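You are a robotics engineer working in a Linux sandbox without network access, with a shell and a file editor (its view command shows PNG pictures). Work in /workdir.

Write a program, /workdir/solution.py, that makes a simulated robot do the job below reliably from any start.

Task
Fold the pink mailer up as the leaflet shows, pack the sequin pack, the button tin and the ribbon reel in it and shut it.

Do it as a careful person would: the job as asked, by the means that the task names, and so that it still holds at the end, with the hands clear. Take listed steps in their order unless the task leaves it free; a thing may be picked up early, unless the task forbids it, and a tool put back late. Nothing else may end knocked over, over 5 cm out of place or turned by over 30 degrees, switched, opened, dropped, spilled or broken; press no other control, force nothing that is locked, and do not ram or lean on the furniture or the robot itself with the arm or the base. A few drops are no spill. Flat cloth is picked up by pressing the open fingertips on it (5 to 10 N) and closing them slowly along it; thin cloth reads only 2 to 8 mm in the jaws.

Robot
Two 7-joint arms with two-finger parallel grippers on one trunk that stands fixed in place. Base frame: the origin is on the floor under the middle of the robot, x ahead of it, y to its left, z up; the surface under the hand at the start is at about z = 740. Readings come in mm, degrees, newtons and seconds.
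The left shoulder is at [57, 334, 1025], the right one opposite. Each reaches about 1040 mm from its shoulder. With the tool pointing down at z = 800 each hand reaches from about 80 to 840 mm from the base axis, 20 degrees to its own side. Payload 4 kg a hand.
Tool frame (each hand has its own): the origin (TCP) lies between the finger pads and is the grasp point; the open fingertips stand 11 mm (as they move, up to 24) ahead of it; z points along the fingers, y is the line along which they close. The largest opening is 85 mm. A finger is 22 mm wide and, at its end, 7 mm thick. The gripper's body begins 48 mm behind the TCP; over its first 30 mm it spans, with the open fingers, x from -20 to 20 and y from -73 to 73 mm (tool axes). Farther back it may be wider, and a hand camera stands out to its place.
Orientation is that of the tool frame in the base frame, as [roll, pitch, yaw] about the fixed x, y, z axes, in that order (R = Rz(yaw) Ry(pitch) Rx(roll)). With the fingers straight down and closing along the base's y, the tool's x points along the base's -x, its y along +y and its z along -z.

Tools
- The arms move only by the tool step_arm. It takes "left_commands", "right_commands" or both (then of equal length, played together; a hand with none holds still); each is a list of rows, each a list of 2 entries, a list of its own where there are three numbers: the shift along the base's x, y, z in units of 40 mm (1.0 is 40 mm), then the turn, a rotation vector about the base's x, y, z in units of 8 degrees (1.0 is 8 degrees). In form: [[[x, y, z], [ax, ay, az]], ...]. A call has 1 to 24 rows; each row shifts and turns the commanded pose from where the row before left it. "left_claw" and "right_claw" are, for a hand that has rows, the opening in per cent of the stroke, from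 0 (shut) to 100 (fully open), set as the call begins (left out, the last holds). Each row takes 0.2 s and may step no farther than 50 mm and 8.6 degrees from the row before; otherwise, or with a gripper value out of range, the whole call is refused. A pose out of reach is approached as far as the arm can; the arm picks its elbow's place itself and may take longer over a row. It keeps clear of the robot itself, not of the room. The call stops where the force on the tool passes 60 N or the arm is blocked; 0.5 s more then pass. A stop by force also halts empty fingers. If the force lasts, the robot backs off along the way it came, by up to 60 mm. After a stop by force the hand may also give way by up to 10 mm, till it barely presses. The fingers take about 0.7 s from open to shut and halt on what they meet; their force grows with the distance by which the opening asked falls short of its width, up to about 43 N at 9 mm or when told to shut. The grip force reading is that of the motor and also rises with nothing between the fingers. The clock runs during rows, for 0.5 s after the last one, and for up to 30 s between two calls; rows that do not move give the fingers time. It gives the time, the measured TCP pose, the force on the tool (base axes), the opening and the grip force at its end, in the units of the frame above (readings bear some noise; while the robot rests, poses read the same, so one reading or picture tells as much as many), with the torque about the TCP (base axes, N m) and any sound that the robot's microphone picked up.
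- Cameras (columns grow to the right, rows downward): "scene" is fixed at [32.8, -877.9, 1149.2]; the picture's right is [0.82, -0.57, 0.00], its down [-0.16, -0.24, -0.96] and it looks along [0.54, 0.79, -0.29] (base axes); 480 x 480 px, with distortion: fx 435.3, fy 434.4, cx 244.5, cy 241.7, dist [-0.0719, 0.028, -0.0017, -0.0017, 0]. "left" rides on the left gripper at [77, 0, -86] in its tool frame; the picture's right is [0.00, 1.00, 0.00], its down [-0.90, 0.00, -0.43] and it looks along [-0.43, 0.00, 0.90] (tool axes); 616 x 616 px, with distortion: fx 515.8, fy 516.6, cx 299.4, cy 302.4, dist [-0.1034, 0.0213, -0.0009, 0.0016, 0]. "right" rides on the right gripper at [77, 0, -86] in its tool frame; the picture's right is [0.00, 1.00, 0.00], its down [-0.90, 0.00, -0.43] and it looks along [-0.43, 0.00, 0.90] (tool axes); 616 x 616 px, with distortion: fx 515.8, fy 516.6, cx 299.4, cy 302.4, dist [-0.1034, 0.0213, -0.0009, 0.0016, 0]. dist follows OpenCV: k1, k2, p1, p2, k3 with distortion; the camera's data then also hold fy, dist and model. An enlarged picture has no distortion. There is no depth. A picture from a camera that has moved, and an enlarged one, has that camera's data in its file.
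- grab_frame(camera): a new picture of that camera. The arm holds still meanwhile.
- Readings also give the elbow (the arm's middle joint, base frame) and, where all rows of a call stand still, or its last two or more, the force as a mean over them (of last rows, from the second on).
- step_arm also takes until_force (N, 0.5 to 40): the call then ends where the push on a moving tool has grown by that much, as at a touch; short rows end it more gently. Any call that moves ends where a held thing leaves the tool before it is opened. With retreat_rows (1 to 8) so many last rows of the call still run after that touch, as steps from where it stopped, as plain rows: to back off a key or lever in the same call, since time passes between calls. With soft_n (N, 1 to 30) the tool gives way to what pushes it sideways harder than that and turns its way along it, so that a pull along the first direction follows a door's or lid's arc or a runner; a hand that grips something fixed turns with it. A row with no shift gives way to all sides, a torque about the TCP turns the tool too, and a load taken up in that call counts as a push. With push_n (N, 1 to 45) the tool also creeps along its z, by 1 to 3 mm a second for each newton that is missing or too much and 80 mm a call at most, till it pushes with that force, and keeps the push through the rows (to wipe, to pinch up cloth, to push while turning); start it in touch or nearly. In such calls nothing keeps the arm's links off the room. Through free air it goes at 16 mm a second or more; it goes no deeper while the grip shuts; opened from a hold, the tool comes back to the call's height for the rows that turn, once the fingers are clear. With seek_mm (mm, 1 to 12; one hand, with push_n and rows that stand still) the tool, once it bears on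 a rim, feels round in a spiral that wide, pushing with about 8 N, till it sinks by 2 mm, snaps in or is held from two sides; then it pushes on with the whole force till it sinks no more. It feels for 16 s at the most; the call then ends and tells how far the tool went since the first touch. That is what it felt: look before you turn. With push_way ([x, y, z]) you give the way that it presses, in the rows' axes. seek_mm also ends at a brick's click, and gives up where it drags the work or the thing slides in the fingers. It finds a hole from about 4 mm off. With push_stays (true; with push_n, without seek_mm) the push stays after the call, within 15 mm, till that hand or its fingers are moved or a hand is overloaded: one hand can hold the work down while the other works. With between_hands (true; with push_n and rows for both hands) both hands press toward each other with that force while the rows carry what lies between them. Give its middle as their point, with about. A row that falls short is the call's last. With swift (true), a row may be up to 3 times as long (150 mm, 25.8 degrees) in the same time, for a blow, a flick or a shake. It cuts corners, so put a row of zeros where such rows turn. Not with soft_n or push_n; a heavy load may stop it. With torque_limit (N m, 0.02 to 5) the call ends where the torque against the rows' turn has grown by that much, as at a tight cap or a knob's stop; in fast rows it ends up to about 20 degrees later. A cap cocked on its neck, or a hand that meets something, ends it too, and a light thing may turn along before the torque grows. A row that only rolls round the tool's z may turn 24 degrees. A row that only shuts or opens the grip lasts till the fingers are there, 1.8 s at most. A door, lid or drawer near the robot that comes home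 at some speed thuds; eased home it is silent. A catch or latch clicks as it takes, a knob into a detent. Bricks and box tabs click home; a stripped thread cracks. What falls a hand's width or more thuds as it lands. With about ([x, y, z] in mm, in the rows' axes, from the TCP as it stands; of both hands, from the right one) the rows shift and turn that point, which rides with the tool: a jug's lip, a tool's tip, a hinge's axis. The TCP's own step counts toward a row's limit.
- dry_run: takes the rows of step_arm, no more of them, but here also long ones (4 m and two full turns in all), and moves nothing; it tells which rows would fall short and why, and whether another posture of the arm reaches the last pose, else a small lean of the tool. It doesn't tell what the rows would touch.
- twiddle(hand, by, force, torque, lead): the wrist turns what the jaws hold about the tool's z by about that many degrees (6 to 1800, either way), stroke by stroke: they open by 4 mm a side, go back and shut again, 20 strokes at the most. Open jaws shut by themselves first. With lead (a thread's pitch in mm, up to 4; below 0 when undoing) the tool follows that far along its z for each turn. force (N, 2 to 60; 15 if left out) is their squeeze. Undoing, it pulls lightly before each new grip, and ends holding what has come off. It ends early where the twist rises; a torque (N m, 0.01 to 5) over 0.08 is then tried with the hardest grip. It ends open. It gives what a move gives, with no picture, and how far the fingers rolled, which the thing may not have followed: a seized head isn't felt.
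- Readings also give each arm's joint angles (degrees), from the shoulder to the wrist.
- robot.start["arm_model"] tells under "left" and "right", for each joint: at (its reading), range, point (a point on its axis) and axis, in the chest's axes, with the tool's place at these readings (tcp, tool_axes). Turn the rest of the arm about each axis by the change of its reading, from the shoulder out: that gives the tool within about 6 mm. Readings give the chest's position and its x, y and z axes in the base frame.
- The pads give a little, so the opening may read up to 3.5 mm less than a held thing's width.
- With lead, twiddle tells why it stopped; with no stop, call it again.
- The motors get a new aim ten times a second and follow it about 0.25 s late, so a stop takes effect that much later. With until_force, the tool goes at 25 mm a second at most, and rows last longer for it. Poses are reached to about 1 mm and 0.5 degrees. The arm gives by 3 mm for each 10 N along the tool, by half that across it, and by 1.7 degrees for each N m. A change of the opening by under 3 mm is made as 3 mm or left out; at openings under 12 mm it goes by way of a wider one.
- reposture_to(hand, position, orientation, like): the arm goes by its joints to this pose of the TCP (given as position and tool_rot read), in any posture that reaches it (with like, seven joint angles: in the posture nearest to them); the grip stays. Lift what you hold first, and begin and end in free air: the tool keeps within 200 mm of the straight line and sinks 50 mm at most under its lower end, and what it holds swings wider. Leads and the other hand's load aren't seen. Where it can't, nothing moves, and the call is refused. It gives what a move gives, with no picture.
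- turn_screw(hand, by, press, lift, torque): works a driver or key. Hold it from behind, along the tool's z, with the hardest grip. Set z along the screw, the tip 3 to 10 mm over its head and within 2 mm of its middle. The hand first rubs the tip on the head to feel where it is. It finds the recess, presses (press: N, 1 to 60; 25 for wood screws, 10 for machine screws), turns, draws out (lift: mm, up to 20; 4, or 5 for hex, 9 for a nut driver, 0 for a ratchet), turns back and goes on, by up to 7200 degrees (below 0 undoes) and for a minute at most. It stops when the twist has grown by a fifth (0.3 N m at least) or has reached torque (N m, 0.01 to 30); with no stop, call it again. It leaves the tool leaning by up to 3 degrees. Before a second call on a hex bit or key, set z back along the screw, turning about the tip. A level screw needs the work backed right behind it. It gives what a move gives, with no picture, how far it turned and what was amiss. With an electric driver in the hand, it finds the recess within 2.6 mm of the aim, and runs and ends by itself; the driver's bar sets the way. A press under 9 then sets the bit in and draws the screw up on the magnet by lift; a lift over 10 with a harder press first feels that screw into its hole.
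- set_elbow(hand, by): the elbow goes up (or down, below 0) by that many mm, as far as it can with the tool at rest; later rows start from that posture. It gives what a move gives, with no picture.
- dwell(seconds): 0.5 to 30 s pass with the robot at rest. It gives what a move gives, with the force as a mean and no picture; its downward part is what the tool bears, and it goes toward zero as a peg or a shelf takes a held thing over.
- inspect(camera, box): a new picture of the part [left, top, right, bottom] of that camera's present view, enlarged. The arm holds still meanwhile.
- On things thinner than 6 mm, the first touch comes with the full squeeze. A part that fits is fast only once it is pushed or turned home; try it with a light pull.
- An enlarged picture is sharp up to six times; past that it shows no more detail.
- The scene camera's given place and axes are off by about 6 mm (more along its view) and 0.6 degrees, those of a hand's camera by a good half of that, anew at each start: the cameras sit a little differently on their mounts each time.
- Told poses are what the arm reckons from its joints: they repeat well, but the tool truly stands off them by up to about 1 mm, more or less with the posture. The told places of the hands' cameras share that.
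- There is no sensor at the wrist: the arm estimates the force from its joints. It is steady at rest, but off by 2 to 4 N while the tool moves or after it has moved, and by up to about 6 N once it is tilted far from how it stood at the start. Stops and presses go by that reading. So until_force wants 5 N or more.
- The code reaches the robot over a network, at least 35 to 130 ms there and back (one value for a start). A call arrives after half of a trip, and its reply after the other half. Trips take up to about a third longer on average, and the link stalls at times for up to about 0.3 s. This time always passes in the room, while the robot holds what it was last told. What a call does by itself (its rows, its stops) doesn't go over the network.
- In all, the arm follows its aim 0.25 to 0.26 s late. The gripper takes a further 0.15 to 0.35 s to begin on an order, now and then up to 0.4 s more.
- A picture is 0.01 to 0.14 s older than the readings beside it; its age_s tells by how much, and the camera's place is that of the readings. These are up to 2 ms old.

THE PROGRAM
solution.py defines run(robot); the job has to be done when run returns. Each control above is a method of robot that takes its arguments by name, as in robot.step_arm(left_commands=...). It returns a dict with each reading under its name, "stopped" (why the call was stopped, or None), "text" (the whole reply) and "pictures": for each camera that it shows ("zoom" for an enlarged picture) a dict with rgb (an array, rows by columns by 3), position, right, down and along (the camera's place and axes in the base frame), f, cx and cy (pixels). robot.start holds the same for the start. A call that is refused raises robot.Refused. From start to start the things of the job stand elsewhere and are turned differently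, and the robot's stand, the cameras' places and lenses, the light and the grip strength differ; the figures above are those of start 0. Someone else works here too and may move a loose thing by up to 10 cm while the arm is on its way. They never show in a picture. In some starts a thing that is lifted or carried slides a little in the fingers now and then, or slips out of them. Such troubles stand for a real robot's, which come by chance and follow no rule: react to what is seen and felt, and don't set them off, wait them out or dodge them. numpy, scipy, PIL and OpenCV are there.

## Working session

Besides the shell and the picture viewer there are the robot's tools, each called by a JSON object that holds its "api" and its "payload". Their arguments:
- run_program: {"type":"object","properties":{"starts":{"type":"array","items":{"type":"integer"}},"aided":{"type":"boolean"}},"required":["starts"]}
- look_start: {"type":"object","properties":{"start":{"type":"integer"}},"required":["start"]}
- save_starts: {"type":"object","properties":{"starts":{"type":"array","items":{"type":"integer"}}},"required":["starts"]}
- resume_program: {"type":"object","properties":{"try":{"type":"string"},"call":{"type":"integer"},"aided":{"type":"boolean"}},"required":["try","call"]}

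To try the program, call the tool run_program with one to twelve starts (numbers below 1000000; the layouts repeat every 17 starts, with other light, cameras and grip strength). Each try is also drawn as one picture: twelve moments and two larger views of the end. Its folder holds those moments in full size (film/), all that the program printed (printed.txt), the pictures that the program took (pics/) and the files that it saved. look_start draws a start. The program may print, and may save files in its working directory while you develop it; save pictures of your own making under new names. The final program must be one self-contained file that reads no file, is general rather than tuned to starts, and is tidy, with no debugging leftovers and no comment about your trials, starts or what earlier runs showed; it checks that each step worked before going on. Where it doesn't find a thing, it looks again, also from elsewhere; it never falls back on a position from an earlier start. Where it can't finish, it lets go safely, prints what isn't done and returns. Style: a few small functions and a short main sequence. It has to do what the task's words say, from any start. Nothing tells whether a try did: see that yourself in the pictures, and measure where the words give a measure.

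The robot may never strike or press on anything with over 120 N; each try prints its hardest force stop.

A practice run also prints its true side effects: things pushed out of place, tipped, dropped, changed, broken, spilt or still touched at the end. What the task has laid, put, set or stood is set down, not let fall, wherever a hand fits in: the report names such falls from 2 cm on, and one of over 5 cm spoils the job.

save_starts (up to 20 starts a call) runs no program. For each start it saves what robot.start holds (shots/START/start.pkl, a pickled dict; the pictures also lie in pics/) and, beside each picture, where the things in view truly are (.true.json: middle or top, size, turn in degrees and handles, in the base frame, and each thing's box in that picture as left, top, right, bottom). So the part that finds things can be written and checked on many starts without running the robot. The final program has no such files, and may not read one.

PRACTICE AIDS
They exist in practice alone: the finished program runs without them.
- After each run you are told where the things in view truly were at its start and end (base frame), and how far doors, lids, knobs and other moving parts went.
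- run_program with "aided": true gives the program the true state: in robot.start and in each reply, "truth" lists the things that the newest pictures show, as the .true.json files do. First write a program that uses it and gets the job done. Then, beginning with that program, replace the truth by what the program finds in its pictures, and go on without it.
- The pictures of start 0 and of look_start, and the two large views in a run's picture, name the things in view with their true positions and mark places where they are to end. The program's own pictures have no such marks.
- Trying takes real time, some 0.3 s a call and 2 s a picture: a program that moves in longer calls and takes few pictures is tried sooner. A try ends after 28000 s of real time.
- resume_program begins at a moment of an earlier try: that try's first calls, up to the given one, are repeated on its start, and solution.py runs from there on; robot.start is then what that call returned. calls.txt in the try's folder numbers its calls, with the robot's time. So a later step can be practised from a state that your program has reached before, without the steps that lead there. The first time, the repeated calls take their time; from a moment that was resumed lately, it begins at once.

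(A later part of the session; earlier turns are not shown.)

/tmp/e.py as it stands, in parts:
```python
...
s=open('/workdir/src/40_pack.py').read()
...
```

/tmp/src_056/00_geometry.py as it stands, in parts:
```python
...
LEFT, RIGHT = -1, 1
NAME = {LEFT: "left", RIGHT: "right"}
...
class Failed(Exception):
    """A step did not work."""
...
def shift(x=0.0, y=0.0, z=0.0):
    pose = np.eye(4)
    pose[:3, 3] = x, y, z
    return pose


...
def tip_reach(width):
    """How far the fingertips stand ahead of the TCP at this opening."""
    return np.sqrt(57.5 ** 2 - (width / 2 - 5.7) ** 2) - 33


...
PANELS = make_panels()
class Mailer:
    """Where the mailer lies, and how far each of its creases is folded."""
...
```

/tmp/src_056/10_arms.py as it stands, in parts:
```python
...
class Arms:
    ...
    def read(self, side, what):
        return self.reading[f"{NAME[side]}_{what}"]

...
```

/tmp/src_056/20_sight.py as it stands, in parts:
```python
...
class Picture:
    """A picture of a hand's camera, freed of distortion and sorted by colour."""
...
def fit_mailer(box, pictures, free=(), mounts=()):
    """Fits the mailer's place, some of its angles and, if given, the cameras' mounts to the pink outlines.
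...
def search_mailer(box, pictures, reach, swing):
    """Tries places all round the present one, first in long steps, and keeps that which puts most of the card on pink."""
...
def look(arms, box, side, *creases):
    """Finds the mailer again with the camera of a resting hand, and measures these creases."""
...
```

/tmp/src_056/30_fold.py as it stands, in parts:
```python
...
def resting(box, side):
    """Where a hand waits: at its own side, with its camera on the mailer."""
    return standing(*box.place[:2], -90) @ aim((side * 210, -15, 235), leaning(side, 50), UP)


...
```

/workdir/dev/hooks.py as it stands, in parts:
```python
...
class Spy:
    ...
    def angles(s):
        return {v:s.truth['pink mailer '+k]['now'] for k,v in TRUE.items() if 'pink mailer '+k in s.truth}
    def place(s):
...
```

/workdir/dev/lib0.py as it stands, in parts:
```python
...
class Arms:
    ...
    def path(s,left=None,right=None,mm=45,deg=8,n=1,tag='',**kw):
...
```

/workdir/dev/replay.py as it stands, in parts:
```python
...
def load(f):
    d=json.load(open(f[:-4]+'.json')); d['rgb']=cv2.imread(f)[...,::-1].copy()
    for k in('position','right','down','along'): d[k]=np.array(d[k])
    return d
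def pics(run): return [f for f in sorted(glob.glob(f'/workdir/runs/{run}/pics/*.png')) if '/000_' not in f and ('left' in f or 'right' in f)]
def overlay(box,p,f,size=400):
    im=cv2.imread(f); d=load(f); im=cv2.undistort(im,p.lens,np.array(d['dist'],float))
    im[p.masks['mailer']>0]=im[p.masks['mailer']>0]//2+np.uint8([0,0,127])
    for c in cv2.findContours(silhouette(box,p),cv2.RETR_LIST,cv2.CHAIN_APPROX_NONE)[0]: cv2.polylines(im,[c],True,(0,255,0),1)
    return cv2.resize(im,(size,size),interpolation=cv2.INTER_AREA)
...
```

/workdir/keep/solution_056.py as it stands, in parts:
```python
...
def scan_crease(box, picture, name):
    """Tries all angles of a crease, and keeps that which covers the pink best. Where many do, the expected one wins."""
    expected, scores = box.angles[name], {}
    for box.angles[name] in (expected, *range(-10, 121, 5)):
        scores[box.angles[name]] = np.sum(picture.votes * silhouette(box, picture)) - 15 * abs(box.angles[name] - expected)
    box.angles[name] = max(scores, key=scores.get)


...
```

View /tmp/b.png

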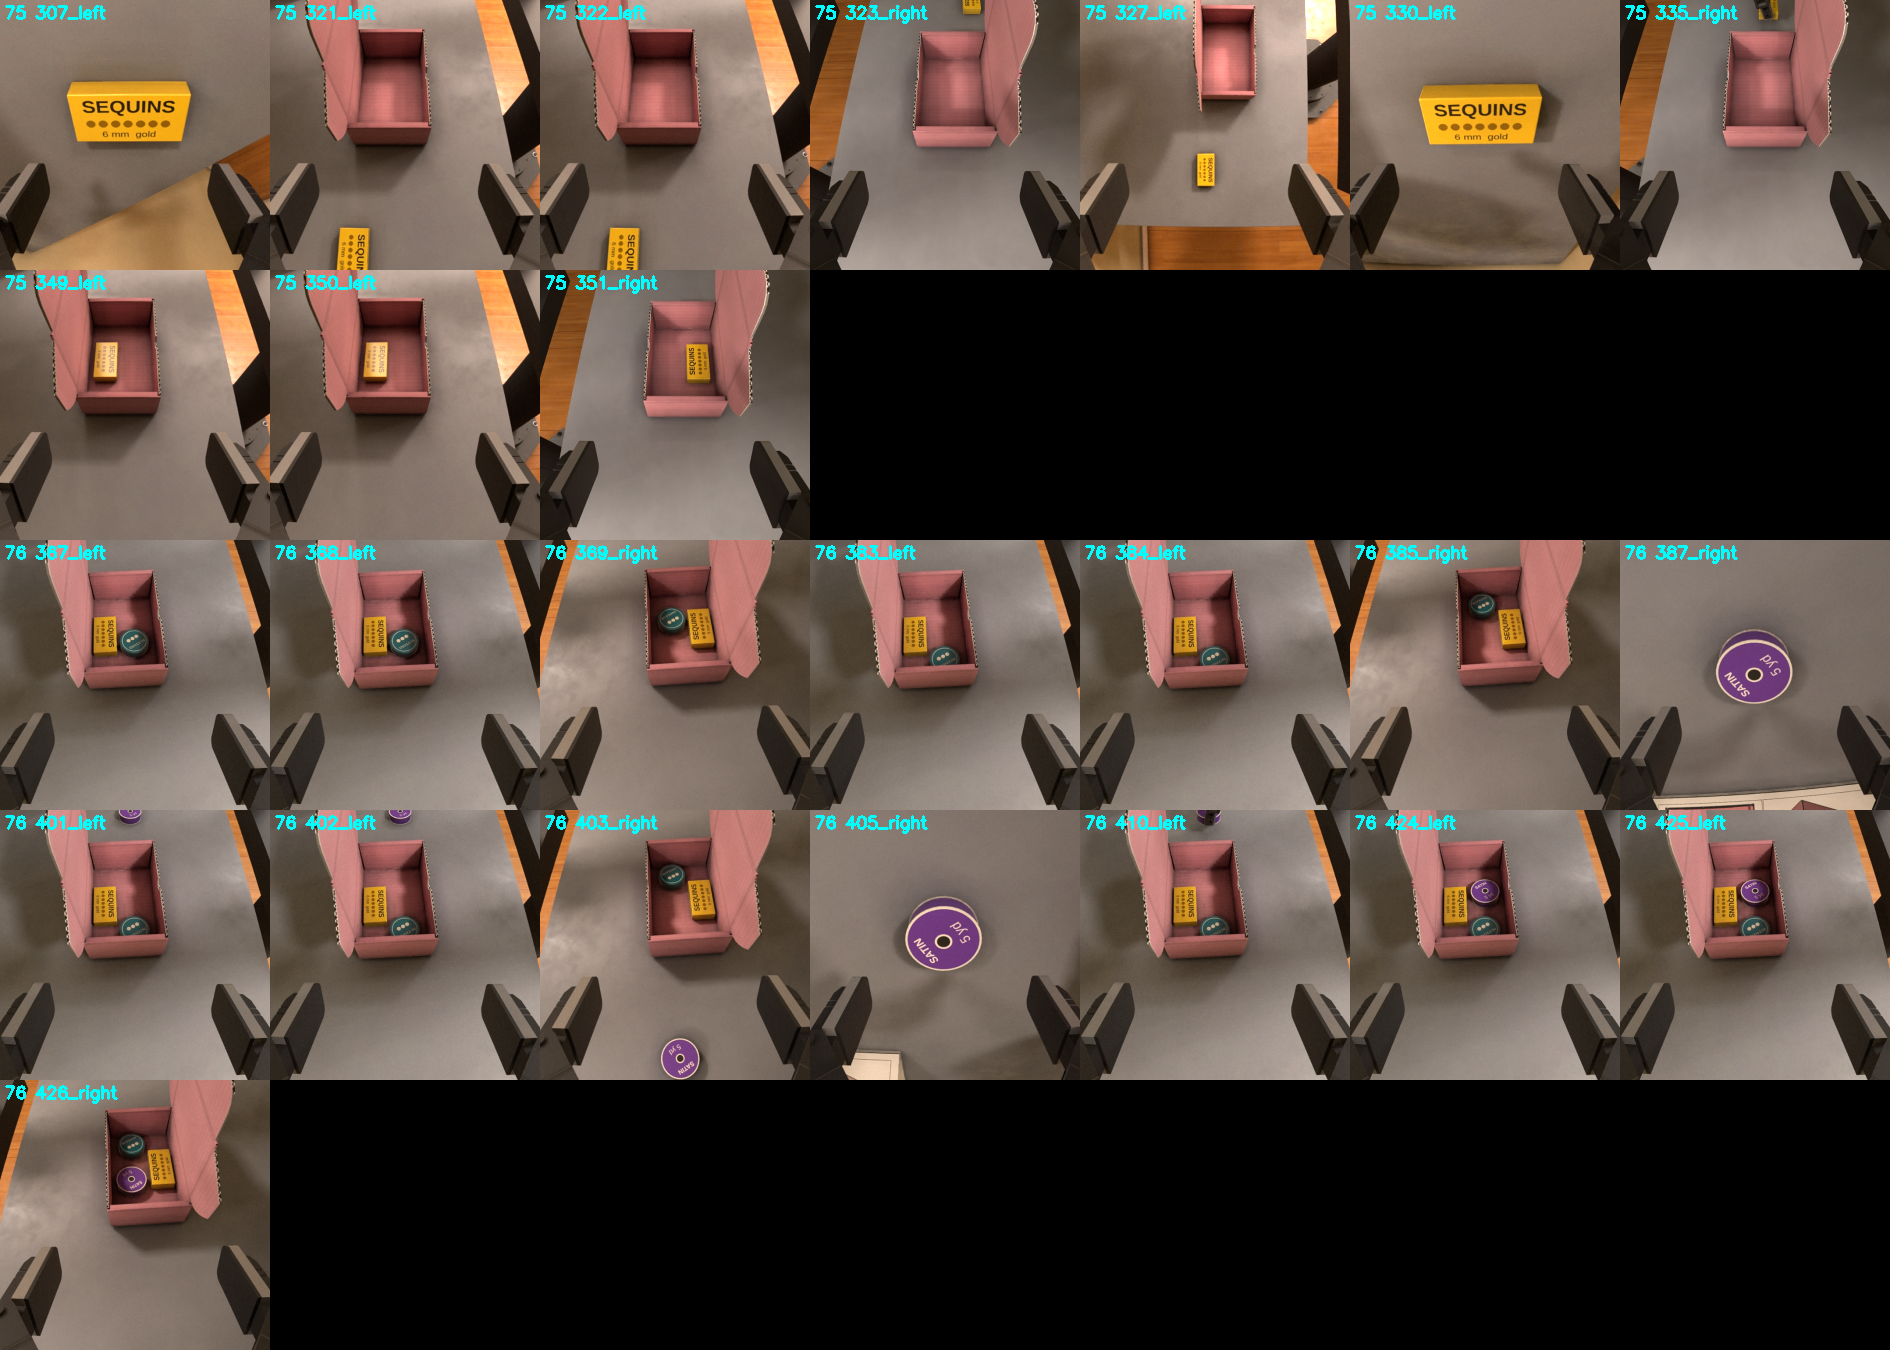

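```bash
cd /workdir && cat dev/replay.py | head -60; echo ----; cat dev/vt13.py | head -60; echo ----; cat dev/t8.py; echo ----; cat dev/build.sh; echo ----; cat dev/mkstate.py; echo ---; cat dev/hooks.py; echo ---; cat dev/ed.py
```

```text
import sys,glob,json,cv2,numpy as np
exec(''.join(open(f).read() for f in sorted(glob.glob('/workdir/src/[0-9]*.py'))))
def load(f):
    d=json.load(open(f[:-4]+'.json')); d['rgb']=cv2.imread(f)[...,::-1].copy()
    for k in('position','right','down','along'): d[k]=np.array(d[k])
    return d
def pics(run): return [f for f in sorted(glob.glob(f'/workdir/runs/{run}/pics/*.png')) if '/000_' not in f and ('left' in f or 'right' in f)]
def overlay(box,p,f,size=400):
    im=cv2.imread(f); d=load(f); im=cv2.undistort(im,p.lens,np.array(d['dist'],float))
    im[p.masks['mailer']>0]=im[p.masks['mailer']>0]//2+np.uint8([0,0,127])
    for c in cv2.findContours(silhouette(box,p),cv2.RETR_LIST,cv2.CHAIN_APPROX_NONE)[0]: cv2.polylines(im,[c],True,(0,255,0),1)
    return cv2.resize(im,(size,size),interpolation=cv2.INTER_AREA)
def STATE(run): return ([*glob.glob(run+'/state_lay_ready.pkl'),run+'/state_begin_folding.pkl'])[0]
----
exec(open('/workdir/dev/replay.py').read())
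import pickle,os
for d in sorted(glob.glob('/workdir/shots/*'),key=lambda d:int(d.split('/')[-1])):
    n=int(d.split('/')[-1])
    if not int(sys.argv[1])<=n<=int(sys.argv[2]): continue
    st=pickle.load(open(d+'/start.pkl','rb')); out=[]
    for cam in('left','right'):
        T=json.load(open(f'{d}/pics/000_{cam}.true.json')); T=T if isinstance(T,list) else T.get('things',T)
        T={t['name']:t for t in T} if isinstance(T,list) else T
        p=Picture(st['pictures'][cam],np.zeros(6))
        if 'pink mailer' in T:
            t=T['pink mailer']; c=t.get('middle',t.get('centre')); b=Mailer(c[0],c[1],t.get('turn',t.get('yaw')))
            sh=fit_mailer(b,[p],mounts=[p.mount]); S=cv2.erode(silhouette(b,p),np.ones((9,9)))*(1-cv2.dilate(p.masks['fingers'],np.ones((15,15))))
            out.append(f"{cam[0]} fit {sh:.2f} fill {(S*p.masks['mailer']).sum()/max(S.sum(),1):.3f}")
        for it in ITEMS:
            if it in T:
                bx=T[it].get('box',[0])
                if min(bx)>8 and max(bx)<608:
                    f=find_item(it,[p]); c=T[it].get('middle',T[it].get('centre'))
                    out.append(f"{it.split()[1]} "+('MISS'+str(bx) if f is None else f"{np.hypot(*(f[:2]-c[:2])):.0f}"))
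    print(n,' | '.join(out))
----
# full job through the real main, with logging; works aided or not
import pickle,os,time
def tl(spy,box,tag):
    if 'pink mailer' in spy.fresh:
        e=box.place-spy.place(); e[2]=(e[2]+180)%360-180; A=spy.angles()
        log('  SEEN',fmt(box.place),'err',fmt(e,1),*[f"{short(n)}={box.angles[n]:.0f}/{A[n]:.0f}" for n in A if n in tag or 'pink mailer '+[k for k,v in TRUE.items() if v==n][0] in spy.fresh and abs(box.angles[n]-A[n])>11])
    else: log('  SEEN',fmt(box.place),*[f"{short(n)}={box.angles[n]:.0f}" for n in tag])
def items(spy,bench):
    inv=np.linalg.inv(bench.box.pose); return ' '.join(f"{n}:{fmt(apply(inv,standing(*bench.places[n])[:3,3])[:2])}"+(f"/{fmt(apply(inv,spy.truth[n]['centre']))} y{spy.truth[n]['yaw']:.0f} t{spy.truth[n]['tilt']}" if n in spy.truth else '') for n in ITEMS if bench.places.get(n) is not None)
def look(arms,box,side,*c):
    try: real_look(arms,box,side,*c)
    finally:
        if 'pink mailer' in arms.robot.truth: arms.robot.save()
        tl(arms.robot,box,c)
real_run,real_insist,RealBench=run,insist,Bench
G={}
def Bench():
    G['bench']=RealBench(); G['spy'].box=G['bench'].box; return G['bench']
def insist(arms,box,step):
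    spy=arms.robot; name=step.func.__name__+''.join(f' {a}' for a in step.args if isinstance(a,(int,str)))
    if G.get('skip'):
        if name!=G['skip']: return
        G['skip']=None; st=pickle.load(open(G['state'],'rb')); b=G['bench']
        b.room,b.places,box.place[:],box.angles=st['room'],st['places'],st['place'],st['angles']; arms.mounts=st['mounts']
    if name==G.get('stop'): G['skip']='never'; return
    b=G['bench']; pickle.dump(dict(room=b.room,places=b.places,place=box.place,angles=box.angles,mounts=arms.mounts),open(f"state_{name.replace(' ','_')}.pkl",'wb'))
    log('STAGE',name,'after call',spy.n)
    def logged():
        try: return step()
        except Exception as e: log('FAILED',name,repr(e)); raise
    r=real_insist(arms,box,logged)
    if name.startswith(('pack','shut','begin','survey')): log('  ITEMS',items(spy,b))
    return r
def run(robot):
    G['spy']=spy=Spy(robot); spy.Refused=robot.Refused
    if os.path.exists('/workdir/dev/resume.txt') and robot.start['time']>1: exec(open('/workdir/dev/resume.txt').read())
    real_run(spy); log('END',spy.n,round(time.process_time()),'cpu s')
----
#!/bin/bash
# build.sh [test-file] : sources + hooks + test; no argument = final program
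cd /workdir; if [ -z "$1" ]; then cat src/[0-9]*.py > solution.py; else cat src/[0-9]*.py dev/hooks.py "$1" > solution.py; fi
----
# mkstate.py RUN x y yaw 'angles dict' -> /tmp/state.pkl (mounts and room from the survey pictures of a final-build run)
import pickle
exec(open('/workdir/dev/replay.py').read())
run=sys.argv[1]; fs=pics(run)[:6]; mounts={s:np.zeros(6) for s in NAME}
P=[Picture(load(f),mounts[LEFT if 'left' in f else RIGHT]) for f in fs]
box=Mailer(520,0,0); search_mailer(box,P,260,180); fit_mailer(box,P); print(fit_mailer(box,P,mounts=list(mounts.values())),box.place)
places={i:find_item(i,i,P) for i in ITEMS}; room=map_table(box,places,P)
box.angles.update(eval(sys.argv[5]))
pickle.dump(dict(room=room,places=places,place=np.array(sys.argv[2:5],float),angles=box.angles,mounts=mounts),open(sys.argv[6] if len(sys.argv)>6 else '/tmp/state.pkl','wb')); print(mounts)
---
# ================= dev hooks
LOG=open('log.txt','w')
def log(*a):
    print(*a,file=LOG); LOG.flush()
def fmt(v,d=0): return ",".join(f"{x:.{d}f}" for x in v)
np.set_printoptions(suppress=True,precision=1,linewidth=200)
TRUE={'front wall':'front','back wall':'back','lid':'lid','tuck flap':'tuck'}
for _n in ('left','right'):
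    TRUE.update({f'{_n} wall top':f'{_n} top',f'{_n} inner wall':f'{_n} inner',f'{_n} outer wall':f'{_n} outer',f'{_n} lid wing':f'{_n} wing',f'{_n} front ear':f'{_n} front ear',f'{_n} back ear':f'{_n} back ear'})
def short(n): return {'front':'F','back':'B','lid':'lid','tuck':'tuck'}.get(n) or n[0].upper()+''.join(w[0] for w in n.split()[1:])
class Spy:
    """wraps the robot: logs calls with the truth"""
    def __init__(s,robot):
        s.robot=robot; s.start=robot.start; s.truth={}; s.fresh={}; s.box=None; s.n=0; s.quiet=False; s.last={}; s.note(robot.start); s.scene=robot.start.get('pictures',{}).get('scene'); s.films=set(); s.film=None
    def note(s,r):
        s.fresh={t['name']:t for t in r.get('truth',[])}; s.truth.update(s.fresh)
    def angles(s):
        return {v:s.truth['pink mailer '+k]['now'] for k,v in TRUE.items() if 'pink mailer '+k in s.truth}
    def place(s):
        m=s.truth['pink mailer']; x,y,yaw=*m['centre'][:2],m['yaw']
        P=[];Q=[]
        for k,p in (('left outer wall',(-98.2,0)),('right outer wall',(98.2,0)),('front wall',(0,-59)),('back wall',(0,59))):
            t=s.fresh.get('pink mailer '+k)
            if t: P.append(p); Q.append(t['pivot'][:2])
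        P.append((0,0));Q.append((x,y))
        def res(v): return np.r_[(apply(shift(v[0],v[1])@turn(z=v[2]),np.c_[P,np.zeros(len(P))])[:,:2]-Q).ravel(),(v[2]-yaw)]
        return least_squares(res,[x,y,yaw]).x
    def state(s):
        out=[]
        m=s.fresh.get('pink mailer')
        if m:
            v=(*m['centre'],m['yaw'],m['tilt'])
            if v!=s.last.get('M'): out.append('M'+fmt(v)); s.last['M']=v
        for k,v in TRUE.items():
            t=s.fresh.get('pink mailer '+k)
            if t and abs(t['now']-s.last.get(v,0))>=1: out.append(f"{short(v)}={t['now']:.0f}"); s.last[v]=t['now']
        return ' '.join(out)
    def __getattr__(s,name):
        f=getattr(s.robot,name)
        def call(**kw):
            import sys
            r=f(**kw); s.n+=1; s.note(r); s.reply=r
            fr=sys._getframe(1)
            while fr.f_code.co_name in ('call','lead','carry','move','move_both','wait','grip','settle','<listcomp>'): fr=fr.f_back
            tag=f"{s.n} {fr.f_code.co_name}"
            if 'left_position' in r and name not in('grab_frame','inspect'):
                inv=np.linalg.inv(s.box.pose) if s.box else np.eye(4); hs=[]
                for h in ('left','right'):
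                    F=np.array(r[h+'_force'])
                    key=np.r_[r[h+'_position'],F/3]; moved=np.abs(key-s.last.get(h,key+9)).max()>2
                    if h+'_commands' in kw or kw.get('hand')==h or moved:
                        s.last[h]=key
                        R=Rotation.from_euler('xyz',r[h+'_tool_rot'],degrees=True).as_matrix(); w=r[h+'_gripper_width']
                        hs.append(f"{h[0]}({fmt(apply(inv,r[h+'_position']+R[:,2]*tip_reach(min(max(w,0),85))))}) F{fmt(inv[:3,:3]@F)}"+(f" w{w:.1f}" if h+'_claw' in kw else ''))
                ex=[l[:160] for l in r['text'].split('\n') if not l.startswith(('left_','right_','time','chest','left joints','right joints','stops so far'))]
                st=s.state()
                if not s.quiet or ex or st: log(tag,f"t{r['time']:.0f}",*hs,st,*ex)
                if s.film and s.film(fr.f_code.co_name,s.n): s.zoom()
            return r
        return call
    def save(s):
        import pickle
        pickle.dump(dict(place=s.place(),fresh=s.fresh,angles=s.angles(),pic=s.reply['pictures'],reading={k:v for k,v in s.reply.items() if k not in('pictures','truth')}),open(f'look{s.n:03d}.pkl','wb')); log(s.n,'look',s.state())
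    def zoom(s,P=(0,0,60),half=190):
        p=s.scene or SCENE
        P=apply(s.box.pose,P); q=P-p['position']; z=q@p['along']; c=np.array([p['f']*(q@p['right'])/z+p['cx'],p['f']*(q@p['down'])/z+p['cy']])
        h=max(half*p['f']/z,40); c=np.clip(c,h,480-h)
        s.note(s.robot.inspect(camera='scene',box=[int(c[0]-h),int(c[1]-h),int(c[0]+h),int(c[1]+h)])); s.n+=1
        st=s.state()
        if st: log(s.n,'zoom',st)
def true_look(arms,box,side=None,*a,**k):
    spy=arms.robot
    if not spy.truth: return
    if side: spy.grab_frame(camera=NAME[side]); spy.save()
    box.place[:]=spy.place(); box.angles.update(spy.angles())
def begin(robot,state=None):
    import pickle,os
    global SCENE
    spy=Spy(robot)
    s=int(os.getcwd().split('start')[-1]) if 'start' in os.getcwd() else 15
    if spy.scene is None:
        SCENE=pickle.load(open(f'/workdir/shots/{s%17}/start.pkl','rb'))['pictures']['scene']
    arms=Arms(spy)
    for sd in NAME:
        fz=arms.read(sd,'force')[2]
        if fz>15: arms.goal[sd]=shift(z=-18)@arms.goal[sd]
    box=Mailer(*(spy.place() if 'pink mailer' in spy.truth else getattr(robot,'place',(530,0,-90)))); spy.box=box
    return spy,arms,box
real_look=look
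---
def edit(p,*pairs):
    p='/workdir/src/'+p; s=open(p).read()
    for a,b in pairs:
        assert s.count(a)==1,(p,a,s.count(a)); s=s.replace(a,b)
    open(p,'w').write(s)
```

```bash
cd /workdir && cat > dev/vt14.py <<'E'
exec(open('/workdir/dev/replay.py').read())
import pickle,os
from multiprocessing import Pool
class A:
    def __init__(s,f,m): s.f,s.m=f,m
    def picture(s,side): return Picture(load(s.f),s.m[side])
    def move(s,*a,**k): raise Failed('look again')
def mounts_of(run):
    c=f'/tmp/mounts_{run}.pkl'
    if os.path.exists(c): return pickle.load(open(c,'rb'))
    fs=pics(run)[:6]; mounts={s:np.zeros(6) for s in NAME}
    P=[Picture(load(f),mounts[LEFT if 'left' in f else RIGHT]) for f in fs]
    box=Mailer(520,0,0); search_mailer(box,P,260,180); fit_mailer(box,P); fit_mailer(box,P,mounts=list(mounts.values()))
    pickle.dump(mounts,open(c,'wb')); return mounts
def tray(f):
    d=load(f); s=-1 if 'left' in f else 1
    b=Mailer(0,0,-90); cam=(resting(b,s)@shift(z=-tip_reach(85))@shift(77,0,-86))[:3,3]
    b.place[:2]=d['position'][:2]-cam[:2]
    b.angles.update({n:90 for n in PANELS if n!='floor'}); b.angles.update({'front':88,'back':88,'lid':0,'tuck':52,'left wing':84,'right wing':84})
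    return b
def one(s):
    run=f'056_start{s}'; m=mounts_of(run); fs=pics(run)
    out=[f'{s}']
    k=-1 if s==71 else -4
    pre=k-1 if s!=75 else -7
    b=tray(fs[pre-1]); b.angles['right wing']=84
    look(A(fs[pre-1],m),b,RIGHT,'right wing'); look(A(fs[pre],m),b,RIGHT)
    out.append(f"before: back {b.angles['back']:.0f}")
    b.angles.update(front=90,lid=90,tuck=90)
    for f,side,c in [(fs[k],LEFT,('lid','tuck'))]+([] if s==71 else [(fs[-3],RIGHT,('lid','tuck')),(fs[-2],RIGHT,()),(fs[-1],LEFT,('lid','tuck'))]):
        if f==fs[-1]: b.angles.update(front=90,lid=90,tuck=90)
        try: look(A(f,m),b,side,*c)
        except Failed as e: out.append(str(e))
        out.append(os.path.basename(f)[:5]+' '+' '.join(f"{n[0].upper()}{b.angles[n]:.0f}" for n in('front','back','lid','tuck')))
    return ' | '.join(out)
if __name__=='__main__':
    with Pool(4) as p:
        for l in p.map(one,range(70,82)): print(l)
E
nproc; time OMP_NUM_THREADS=1 python3 dev/vt14.py
```

```text
2
70 | before: back 89 | 456_l F90 B90 L91 T90 | 462_r F90 B90 L92 T90 | 466_r F90 B90 L92 T90 | 481_l F90 B90 L91 T90
71 | before: back 89 | 467_l F89 B90 L91 T90
72 | before: back 90 | 489_l F90 B90 L91 T90 | 495_r F90 B90 L92 T90 | 498_r F90 B90 L92 T90 | 514_l F90 B90 L91 T90
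73 | before: back 89 | 468_l F90 B90 L91 T90 | 474_r F90 B90 L92 T90 | 477_r F90 B90 L92 T90 | 493_l F90 B90 L91 T90
74 | before: back 89 | 453_l F90 B90 L91 T90 | 460_r F89 B90 L92 T90 | 463_r F89 B90 L92 T90 | 478_l F90 B90 L91 T90
75 | before: back 89 | 528_l F90 B90 L91 T90 | 534_r F90 B90 L92 T90 | 537_r F90 B90 L92 T90 | 553_l F90 B90 L91 T90
76 | before: back 89 | 505_l F90 B90 L91 T90 | 511_r F90 B90 L92 T90 | 514_r F90 B90 L92 T90 | 529_l F90 B90 L91 T90
77 | before: back 89 | 479_l F90 B90 L91 T90 | 485_r F90 B90 L92 T90 | 488_r F90 B90 L92 T90 | 504_l F90 B90 L91 T90
78 | before: back 90 | 469_l F90 B90 L91 T90 | 475_r F90 B90 L92 T90 | 478_r F90 B90 L92 T90 | 494_l F90 B90 L91 T90
79 | before: back 90 | 467_l F90 B90 L91 T90 | 473_r F90 B90 L92 T90 | 476_r F90 B90 L92 T90 | 492_l F90 B90 L91 T90
80 | before: back 89 | 475_l F90 B90 L91 T90 | 482_r F90 B90 L92 T90 | 485_r F90 B90 L92 T90 | 500_l F90 B90 L91 T90
81 | before: back 90 | 467_l F90 B89 L90 T90 | 473_r F89 B90 L91 T90 | 476_r F90 B90 L91 T90 | 492_l F90 B89 L90 T90
real	0m48.908s
user	1m31.441s
sys	0m1.636s
```

```bash
cd /workdir && cat > dev/vt15.py <<'E'
exec(open('/workdir/dev/vt14.py').read().split('def one')[0])
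def chain(s):
    run=f'056_start{s}'; m=mounts_of(run); fs=pics(run)
    k=len(fs)-(1 if s==71 else 7 if s==75 else 4)
    fs=fs[k-8:k]+[fs[-1 if s==71 else -4]]
    b=tray(fs[0]); b.angles.update({'tuck':0,'left wing':4,'right wing':0})
    seq=[(LEFT,('tuck',),{}),(LEFT,('tuck',),{'tuck':55}),(RIGHT,('lid','tuck'),{}),(LEFT,('lid',),{}),(LEFT,('left wing',),{'left wing':84}),(RIGHT,('lid',),{}),(RIGHT,('right wing',),{'right wing':84}),(RIGHT,(),{}),(LEFT,('lid','tuck'),dict(front=90,lid=90,tuck=90))]
    out=[f'{s}']
    for f,(side,c,up) in zip(fs,seq):
        assert NAME[side] in f,f
        b.angles.update(up)
        try: look(A(f,m),b,side,*c)
        except Failed as e: out.append(str(e))
        out.append(' '.join(f"{n[0].upper() if ' ' not in n else n[0]+'w'}{b.angles[n]:.0f}" for n in dict.fromkeys(('back',*c))))
    return ' | '.join(out)
if __name__=='__main__':
    with Pool(2) as p:
        for l in p.map(chain,range(70,82)): print(l)
E
time OMP_NUM_THREADS=1 python3 dev/vt15.py; diff <(cat src/[0-9]*.py) solution.py && echo src-same
```

```text
src-samemultiprocessing.pool.RemoteTraceback: 
"""
Traceback (most recent call last):
  File "/workdir/dev/vt15.py", line 10, in chain
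    assert NAME[side] in f,f
           ^^^^^^^^^^^^^^^
AssertionError: /workdir/runs/056_start75/pics/428_right.png
"""

The above exception was the direct cause of the following exception:

Traceback (most recent call last):
  File "/workdir/dev/vt15.py", line 18, in <module>
    for l in p.map(chain,range(70,82)): print(l)
             ~~~~~^^^^^^^^^^^^^^^^^^^^
AssertionError: /workdir/runs/056_start75/pics/428_right.png

real	0m23.661s
user	0m42.134s
sys	0m0.631s
```

```bash
cd /workdir && sed -i 's/7 if s==75/6 if s==75/' dev/vt15.py && time OMP_NUM_THREADS=1 python3 dev/vt15.py
```

```text
70 | B90 T0 | B91 T54 | B90 L0 T54 | B91 L0 | B89 lw86 | B91 L-3 | B91 rw81 | B91 | B90 L84 T90
71 | B90 T0 | B91 T54 | B90 L1 T54 | B90 L1 | B88 lw88 | B90 L-2 | B90 rw79 | B91 | B90 L91 T90
72 | B90 T0 | B91 T53 | B91 L-0 T53 | B91 L-0 | B89 lw82 | B92 L-4 | B93 rw80 | B93 | B90 L84 T90
73 | B90 T1 | B91 T54 | B90 L1 T52 | B90 L1 | B88 lw88 | B90 L-3 | B91 rw78 | B91 | B90 L85 T90
74 | B90 T-0 | B91 T54 | B90 L1 T54 | B90 L1 | B88 lw85 | B90 L-3 | B91 rw79 | B91 | B90 L84 T90
75 | B90 T0 | B90 T54 | B90 L0 T55 | B91 L-1 | B90 lw86 | B91 L-3 | B91 rw78 | B91 | B90 L91 T90
76 | B90 T0 | B91 T54 | B90 L1 T54 | B91 L0 | B89 lw85 | B90 L-2 | B91 rw81 | B91 | B90 L84 T90
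77 | B90 T-0 | B91 T54 | B90 L0 T54 | B91 L-0 | B89 lw87 | B91 L-3 | B91 rw79 | B91 | B90 L84 T90
78 | B90 T-0 | B91 T54 | B91 L0 T54 | B91 L-1 | B89 lw86 | B91 L-3 | B91 rw77 | B92 | B90 L84 T90
79 | B90 T-0 | B90 T54 | B91 L-1 T55 | B91 L-2 | B90 lw84 | B92 L-5 | B93 rw78 | B93 | B90 L84 T90
80 | B90 T0 | B91 T54 | B91 L-1 T54 | B91 L-0 | B89 lw86 | B91 L-3 | B91 rw77 | B91 | B90 L85 T90
81 | B90 T-0 | B90 T55 | B91 L-2 T53 | B91 L-1 | B90 lw81 | B91 L-4 | B92 rw82 | B92 | B90 L84 T90
real	0m23.727s
user	0m45.575s
sys	0m0.682s
```

```bash
cd /workdir && sed "s/dict(front=90,lid=90,tuck=90)/dict.fromkeys(('front','lid','tuck','left wing','right wing'),90)/" dev/vt15.py > dev/vt16.py && OMP_NUM_THREADS=1 python3 dev/vt16.py | awk -F'|' '{print $1,$NF}'
cat > solution.py <<'E'
def run(robot):
    print(robot.start["text"])
    for t in robot.start.get("truth", []):
        if "now" in t: print(t["name"], t["now"])
    robot.grab_frame(camera="scene")
    r = robot.inspect(camera="scene", box=[90, 200, 290, 400])
    for t in r.get("truth", []):
        if "now" in t: print(t["name"], t["now"])
    robot.grab_frame(camera="right")
    robot.grab_frame(camera="left")
E
```

```text
70   B90 L84 T90
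71   B90 L91 T90
72   B90 L84 T90
73   B90 L85 T90
74   B90 L84 T90
75   B90 L91 T90
76   B90 L84 T90
77   B90 L84 T90
78   B90 L84 T90
79   B90 L84 T90
80   B90 L85 T90
81   B90 L84 T90
```

{"api": "resume_program", "payload": {"try": "056_start75", "call": 442, "aided": true}}

```text
start 75: the program ran to its end; ended at 801 s after 4 calls; force stops 0; side effects: trim mailer lid is still touched; trim mailer flap is still touched; trim mailer left roll is still touched; picture: runs/057_start75/film.png
truly, at the start (base frame, mm): pink mailer middle [597.0, 58.0, 741.0], turned 128.0 degrees; sequin pack middle [521.0, 323.0, 748.0], turned 134.0 degrees; pink mailer inside top [594.0, 55.0, 743.0], turned 128.0 degrees; button tin middle [483.0, -467.0, 748.0], turned 8.0 degrees; ribbon reel middle [429.0, -342.0, 748.0], turned 82.0 degrees; pink mailer right outer wall middle [518.0, 161.0, 741.0], turned to -0.0 degrees (shut 90.0, open 0.0); pink mailer right wall top middle [496.0, 189.0, 741.0], turned to 0.0 degrees (shut 90.0, open 0.0); pink mailer right back ear middle [452.0, 100.0, 741.0], turned to 0.0 degrees (shut 90.0, open 0.0); pink mailer right front ear middle [594.0, 208.0, 741.0], turned to -0.0 degrees (shut 90.0, open 0.0); pink mailer right inner wall middle [475.0, 216.0, 741.0], turned to 0.0 degrees (shut 90.0, open 0.0); pink mailer back wall middle [525.0, 3.0, 741.0], turned to -0.0 degrees (shut 90.0, open 0.0); pink mailer front wall middle [668.0, 113.0, 741.0], turned to 0.0 degrees (shut 90.0, open 0.0); pink mailer right lid wing middle [387.0, 36.0, 741.0], turned to 0.0 degrees (shut 90.0, open 0.0); pink mailer lid middle [455.0, -51.0, 741.0], turned to -0.0 degrees (shut 90.0, open 0.0); pink mailer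 left lid wing middle [521.0, -139.0, 741.0], turned to 0.0 degrees (shut 90.0, open 0.0); pink mailer left outer wall middle [676.0, -45.0, 741.0], turned to -0.0 degrees (shut 90.0, open 0.0)
truly, at the end (base frame, mm): pink mailer middle [481.0, 131.0, 741.0], turned -90.0 degrees; button tin middle [465.0, 187.0, 751.0], turned 9.0 degrees; ribbon reel middle [457.0, 110.0, 751.0], turned 82.0 degrees; pink mailer tuck flap middle [416.0, 132.0, 844.0], turned to 63.5 degrees (shut 90.0, open 0.0); pink mailer left wall top middle [482.0, 226.0, 804.0], turned to 92.8 degrees (shut 90.0, open 0.0); pink mailer left lid wing middle [478.0, 219.0, 812.0], turned to 89.0 degrees (shut 90.0, open 0.0); pink mailer left outer wall middle [482.0, 230.0, 773.0], turned to 90.2 degrees (shut 90.0, open 0.0); pink mailer left inner wall middle [482.0, 222.0, 773.0], turned to 86.6 degrees (shut 90.0, open 0.0); pink mailer lid middle [489.0, 131.0, 832.0], turned to 59.8 degrees (shut 90.0, open 0.0); pink mailer left front ear middle [449.0, 227.0, 772.0], turned to 89.8 degrees (shut 90.0, open 0.0); pink mailer front wall middle [422.0, 132.0, 773.0], turned to 89.3 degrees (shut 90.0, open 0.0); pink mailer right lid wing middle [476.0, 44.0, 812.0], turned to 88.8 degrees (shut 90.0, open 0.0); pink mailer back wall middle [540.0, 131.0, 773.0], turned to 91.2 degrees (shut 90.0, open 0.0); pink mailer right inner wall middle [481.0, 40.0, 774.0], turned to 89.9 degrees (shut 90.0, open 0.0); pink mailer right outer wall middle [481.0, 33.0, 773.0], turned to 89.6 degrees (shut 90.0, open 0.0)
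truly, parts that move: pink mailer right outer wall turns from 90 (shut) to 0 (open) degrees: -0 at the start, -0.2 to 90.4 on the way, 89.6 at the end; pink mailer right wall top turns from 90 (shut) to 0 (open) degrees: 0 at the start, -0.4 to 92.2 on the way, 89.4 at the end; pink mailer right back ear turns from 90 (shut) to 0 (open) degrees: 0 at the start, -13.7 to 139.5 on the way, 89.5 at the end; pink mailer right front ear turns from 90 (shut) to 0 (open) degrees: -0 at the start, -20.5 to 142.7 on the way, 89.5 at the end; pink mailer right inner wall turns from 90 (shut) to 0 (open) degrees: 0 at the start, 0 to 109.2 on the way, 89.9 at the end; pink mailer back wall turns from 90 (shut) to 0 (open) degrees: -0 at the start, -0 to 91.2 on the way, 91.2 at the end; pink mailer front wall turns from 90 (shut) to 0 (open) degrees: 0 at the start, 0 to 143.8 on the way, 89.3 at the end; pink mailer right lid wing turns from 90 (shut) to 0 (open) degrees: 0 at the start, 0 to 153.4 on the way, 88.8 at the end
time: 800.8
left_position: [473.6, 247.5, 820.1]
left_tool_rot: [-136.8, 0.1, 179.0]
left_force: [-0.1, 0.0, 5.4]
left_moment: [0.41, 0.19, 0.15]
left_gripper_width: 6.3
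left_grasp_force: 1.1
left_joint angles: [-57.7, 76.5, -76.5, 107.2, 40.1, 47.4, 155.8]
left_elbow: [269.0, 680.0, 1129.1]
right_position: [438.1, 144.2, 844.6]
right_tool_rot: [174.5, -0.9, 88.4]
right_force: [-0.1, -0.9, 1.7]
right_moment: [0.11, -0.15, 0.11]
right_gripper_width: 86.4
right_grasp_force: 0.3
right_joint angles: [46.2, 48.9, -14.1, 71.3, 17.4, 58.1, 24.2]
right_elbow: [282.9, -105.9, 1303.0]
right joints allow a turn about the tool's z of: [240.0, -170.0]
chest position: [-0.1, -0.1, 1024.7]
chest axes: [[1.0, 0.0, 0.0001], [0.0, 1.0, 0.0001], [-0.0001, -0.0001, 1.0]]
stops so far: 1
stopped in row 6 (right hand): the arm was blocked (hand on something outside); the commanded pose is now the measured one
pink mailer tuck flap 64.6
pink mailer left wall top 92.8
pink mailer left lid wing 89.0
pink mailer left outer wall 90.1
pink mailer left inner wall 86.6
pink mailer lid 60.2
pink mailer left front ear 89.6
pink mailer left back ear 89.6
pink mailer front wall 89.2
pink mailer right lid wing 88.8
pink mailer right wall top 89.4
pink mailer tuck flap 63.6
pink mailer left wall top 92.8
pink mailer left lid wing 89.0
pink mailer left outer wall 90.2
pink mailer left inner wall 86.6
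pink mailer lid 59.9
pink mailer left front ear 89.8
pink mailer left back ear 89.8
pink mailer front wall 89.3
pink mailer right lid wing 88.8
pink mailer right wall top 89.4
```

```bash
cd /workdir && dev/build.sh && cmp solution.py keep/solution_056.py && echo restored; cat > dev/vt17.py <<'E'
exec(open('/workdir/dev/vt14.py').read().split('def one')[0])
import copy
def chain(s):
    run=f'056_start{s}'; m=mounts_of(run); fs=pics(run)
    k=len(fs)-(1 if s==71 else 6 if s==75 else 4)
    fs=fs[k-8:k]+[fs[-1 if s==71 else -4]]
    b=tray(fs[0]); b.angles.update({'tuck':0,'left wing':4,'right wing':0})
    seq=[(LEFT,('tuck',),{}),(LEFT,('tuck',),{'tuck':55}),(RIGHT,('lid','tuck'),{}),(LEFT,('lid',),{}),(LEFT,('left wing',),{'left wing':84}),(RIGHT,('lid',),{}),(RIGHT,('right wing',),{'right wing':84}),(RIGHT,(),{})]
    for f,(side,c,up) in zip(fs,seq):
        b.angles.update(up); look(A(f,m),b,side,*c)
    pickle.dump((b.place,b.angles,fs[-1],m),open(f'/tmp/pre_{s}.pkl','wb'))
for s in range(70,82):
    if not os.path.exists(f'/tmp/pre_{s}.pkl'): chain(s)
    place,angles,f,m=pickle.load(open(f'/tmp/pre_{s}.pkl','rb'))
    b=Mailer(*place); b.angles=dict(angles); b.angles.update(front=90,lid=90,tuck=90)
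    p=Picture(load(f),m[LEFT]); st=lambda:f"{b.place.round(1)} "+' '.join(f"{n[0].upper()}{b.angles[n]:.1f}" for n in('front','back','lid','tuck'))
    out=[st()]; sh=fit_mailer(b,[p]); out.append(f'{sh:.2f} {b.place.round(1)}')
    for n in('lid','tuck'): scan_crease(b,p,n)
    out.append(f"L{b.angles['lid']} T{b.angles['tuck']}")
    sh=fit_mailer(b,[p],['lid','tuck','front','back']); out.append(f'{sh:.2f} '+st())
    print(s,' | '.join(out))
    if s==73: cv2.imwrite('/tmp/c.png',overlay(b,p,f,900))
E
OMP_NUM_THREADS=1 python3 dev/vt17.py
```

```text
restored
70 [476.7 163.4 -88. ] F90.0 B91.2 L90.0 T90.0 | 0.95 [476.9 158.  -87.5] | L90 T90 | 0.97 [476.8 158.1 -87.7] F89.7 B90.5 L84.2 T90.0
71 [470.4 115.9 -88.4] F90.0 B90.6 L90.0 T90.0 | 0.96 [470.9 113.4 -88.4] | L90 T90 | 0.97 [471.  113.4 -88.4] F89.3 B90.2 L91.1 T90.0
72 [541.   76.8 -87.7] F90.0 B92.9 L90.0 T90.0 | 0.80 [541.1  74.9 -87.6] | L90 T90 | 0.96 [541.1  74.9 -87.7] F89.8 B90.2 L84.3 T90.0
73 [467.3 124.  -87.7] F90.0 B91.1 L90.0 T90.0 | 0.95 [466.9 120.9 -87.4] | L90 T90 | 0.96 [466.7 120.9 -87.5] F89.9 B90.5 L84.6 T90.0
74 [483.3 147.4 -89.1] F90.0 B91.1 L90.0 T90.0 | 0.96 [483.5 145.5 -89. ] | L90 T90 | 0.96 [483.4 145.5 -89. ] F89.6 B90.5 L83.6 T90.0
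75 [479.5 134.2 -90.3] F90.0 B91.1 L90.0 T90.0 | 0.94 [480.2 128.1 -90.9] | L90 T90 | 0.94 [480.1 128.1 -91. ] F89.7 B90.4 L90.6 T90.0
76 [482.6 131.6 -88.7] F90.0 B91.2 L90.0 T90.0 | 0.96 [482.3 130.1 -88.4] | L90 T90 | 0.96 [482.2 130.2 -88.5] F89.8 B90.2 L84.2 T90.0
77 [521.7  90.5 -90.5] F90.0 B91.2 L90.0 T90.0 | 0.95 [522.4  87.  -90.2] | L90 T90 | 0.95 [522.   86.9 -90.4] F90.1 B90.5 L84.1 T90.0
78 [475.5 117.8 -87.5] F90.0 B91.7 L90.0 T90.0 | 0.81 [475.8 115.3 -87.2] | L90 T90 | 0.97 [476.  115.5 -87.2] F89.7 B90.3 L84.1 T90.0
79 [476.7 134.  -90.7] F90.0 B92.7 L90.0 T90.0 | 0.78 [476.9 131.3 -90.5] | L90 T90 | 0.96 [476.8 131.3 -90.7] F89.8 B90.4 L83.6 T90.0
80 [481.4 128.1 -90.2] F90.0 B91.5 L90.0 T90.0 | 0.82 [481.1 125.6 -90. ] | L90 T90 | 0.95 [481.1 125.7 -90.2] F89.9 B90.1 L84.5 T90.0
81 [496.1 111.7 -89.4] F90.0 B92.1 L90.0 T90.0 | 0.75 [497.7 108.5 -88.8] | L90 T90 | 0.95 [497.8 108.6 -88.8] F89.9 B90.4 L84.2 T90.0
```

View /tmp/c.png

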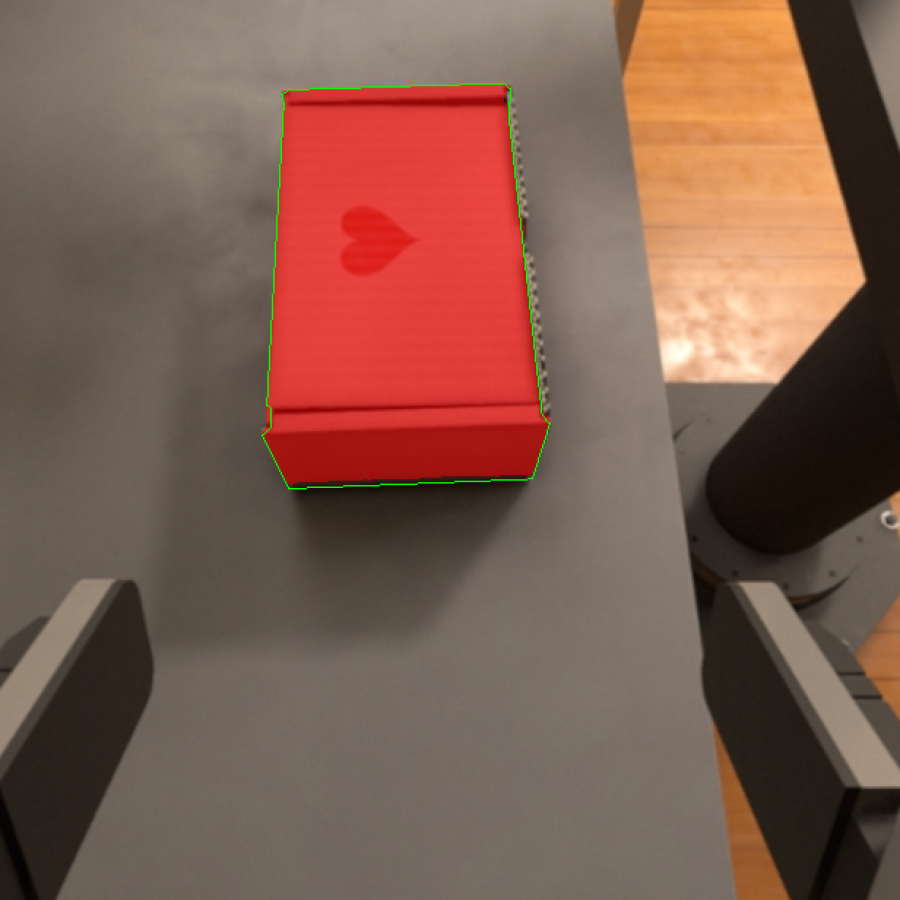

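```bash
cd /workdir && ls runs/057_start75/pics; python3 - <<'E'
import cv2,glob,numpy as np
fs=sorted(glob.glob('/workdir/runs/057_start75/pics/*.png'))[-4:]
cv2.imwrite('/tmp/d.png',np.hstack([np.uint8(np.clip(cv2.resize(cv2.imread(f),(480,480))*1.5,0,255)) for f in fs]))
E
```

```text
497_scene.json
497_scene.png
498_zoom.json
498_zoom.png
499_right.json
499_right.png
500_left.json
500_left.png
```

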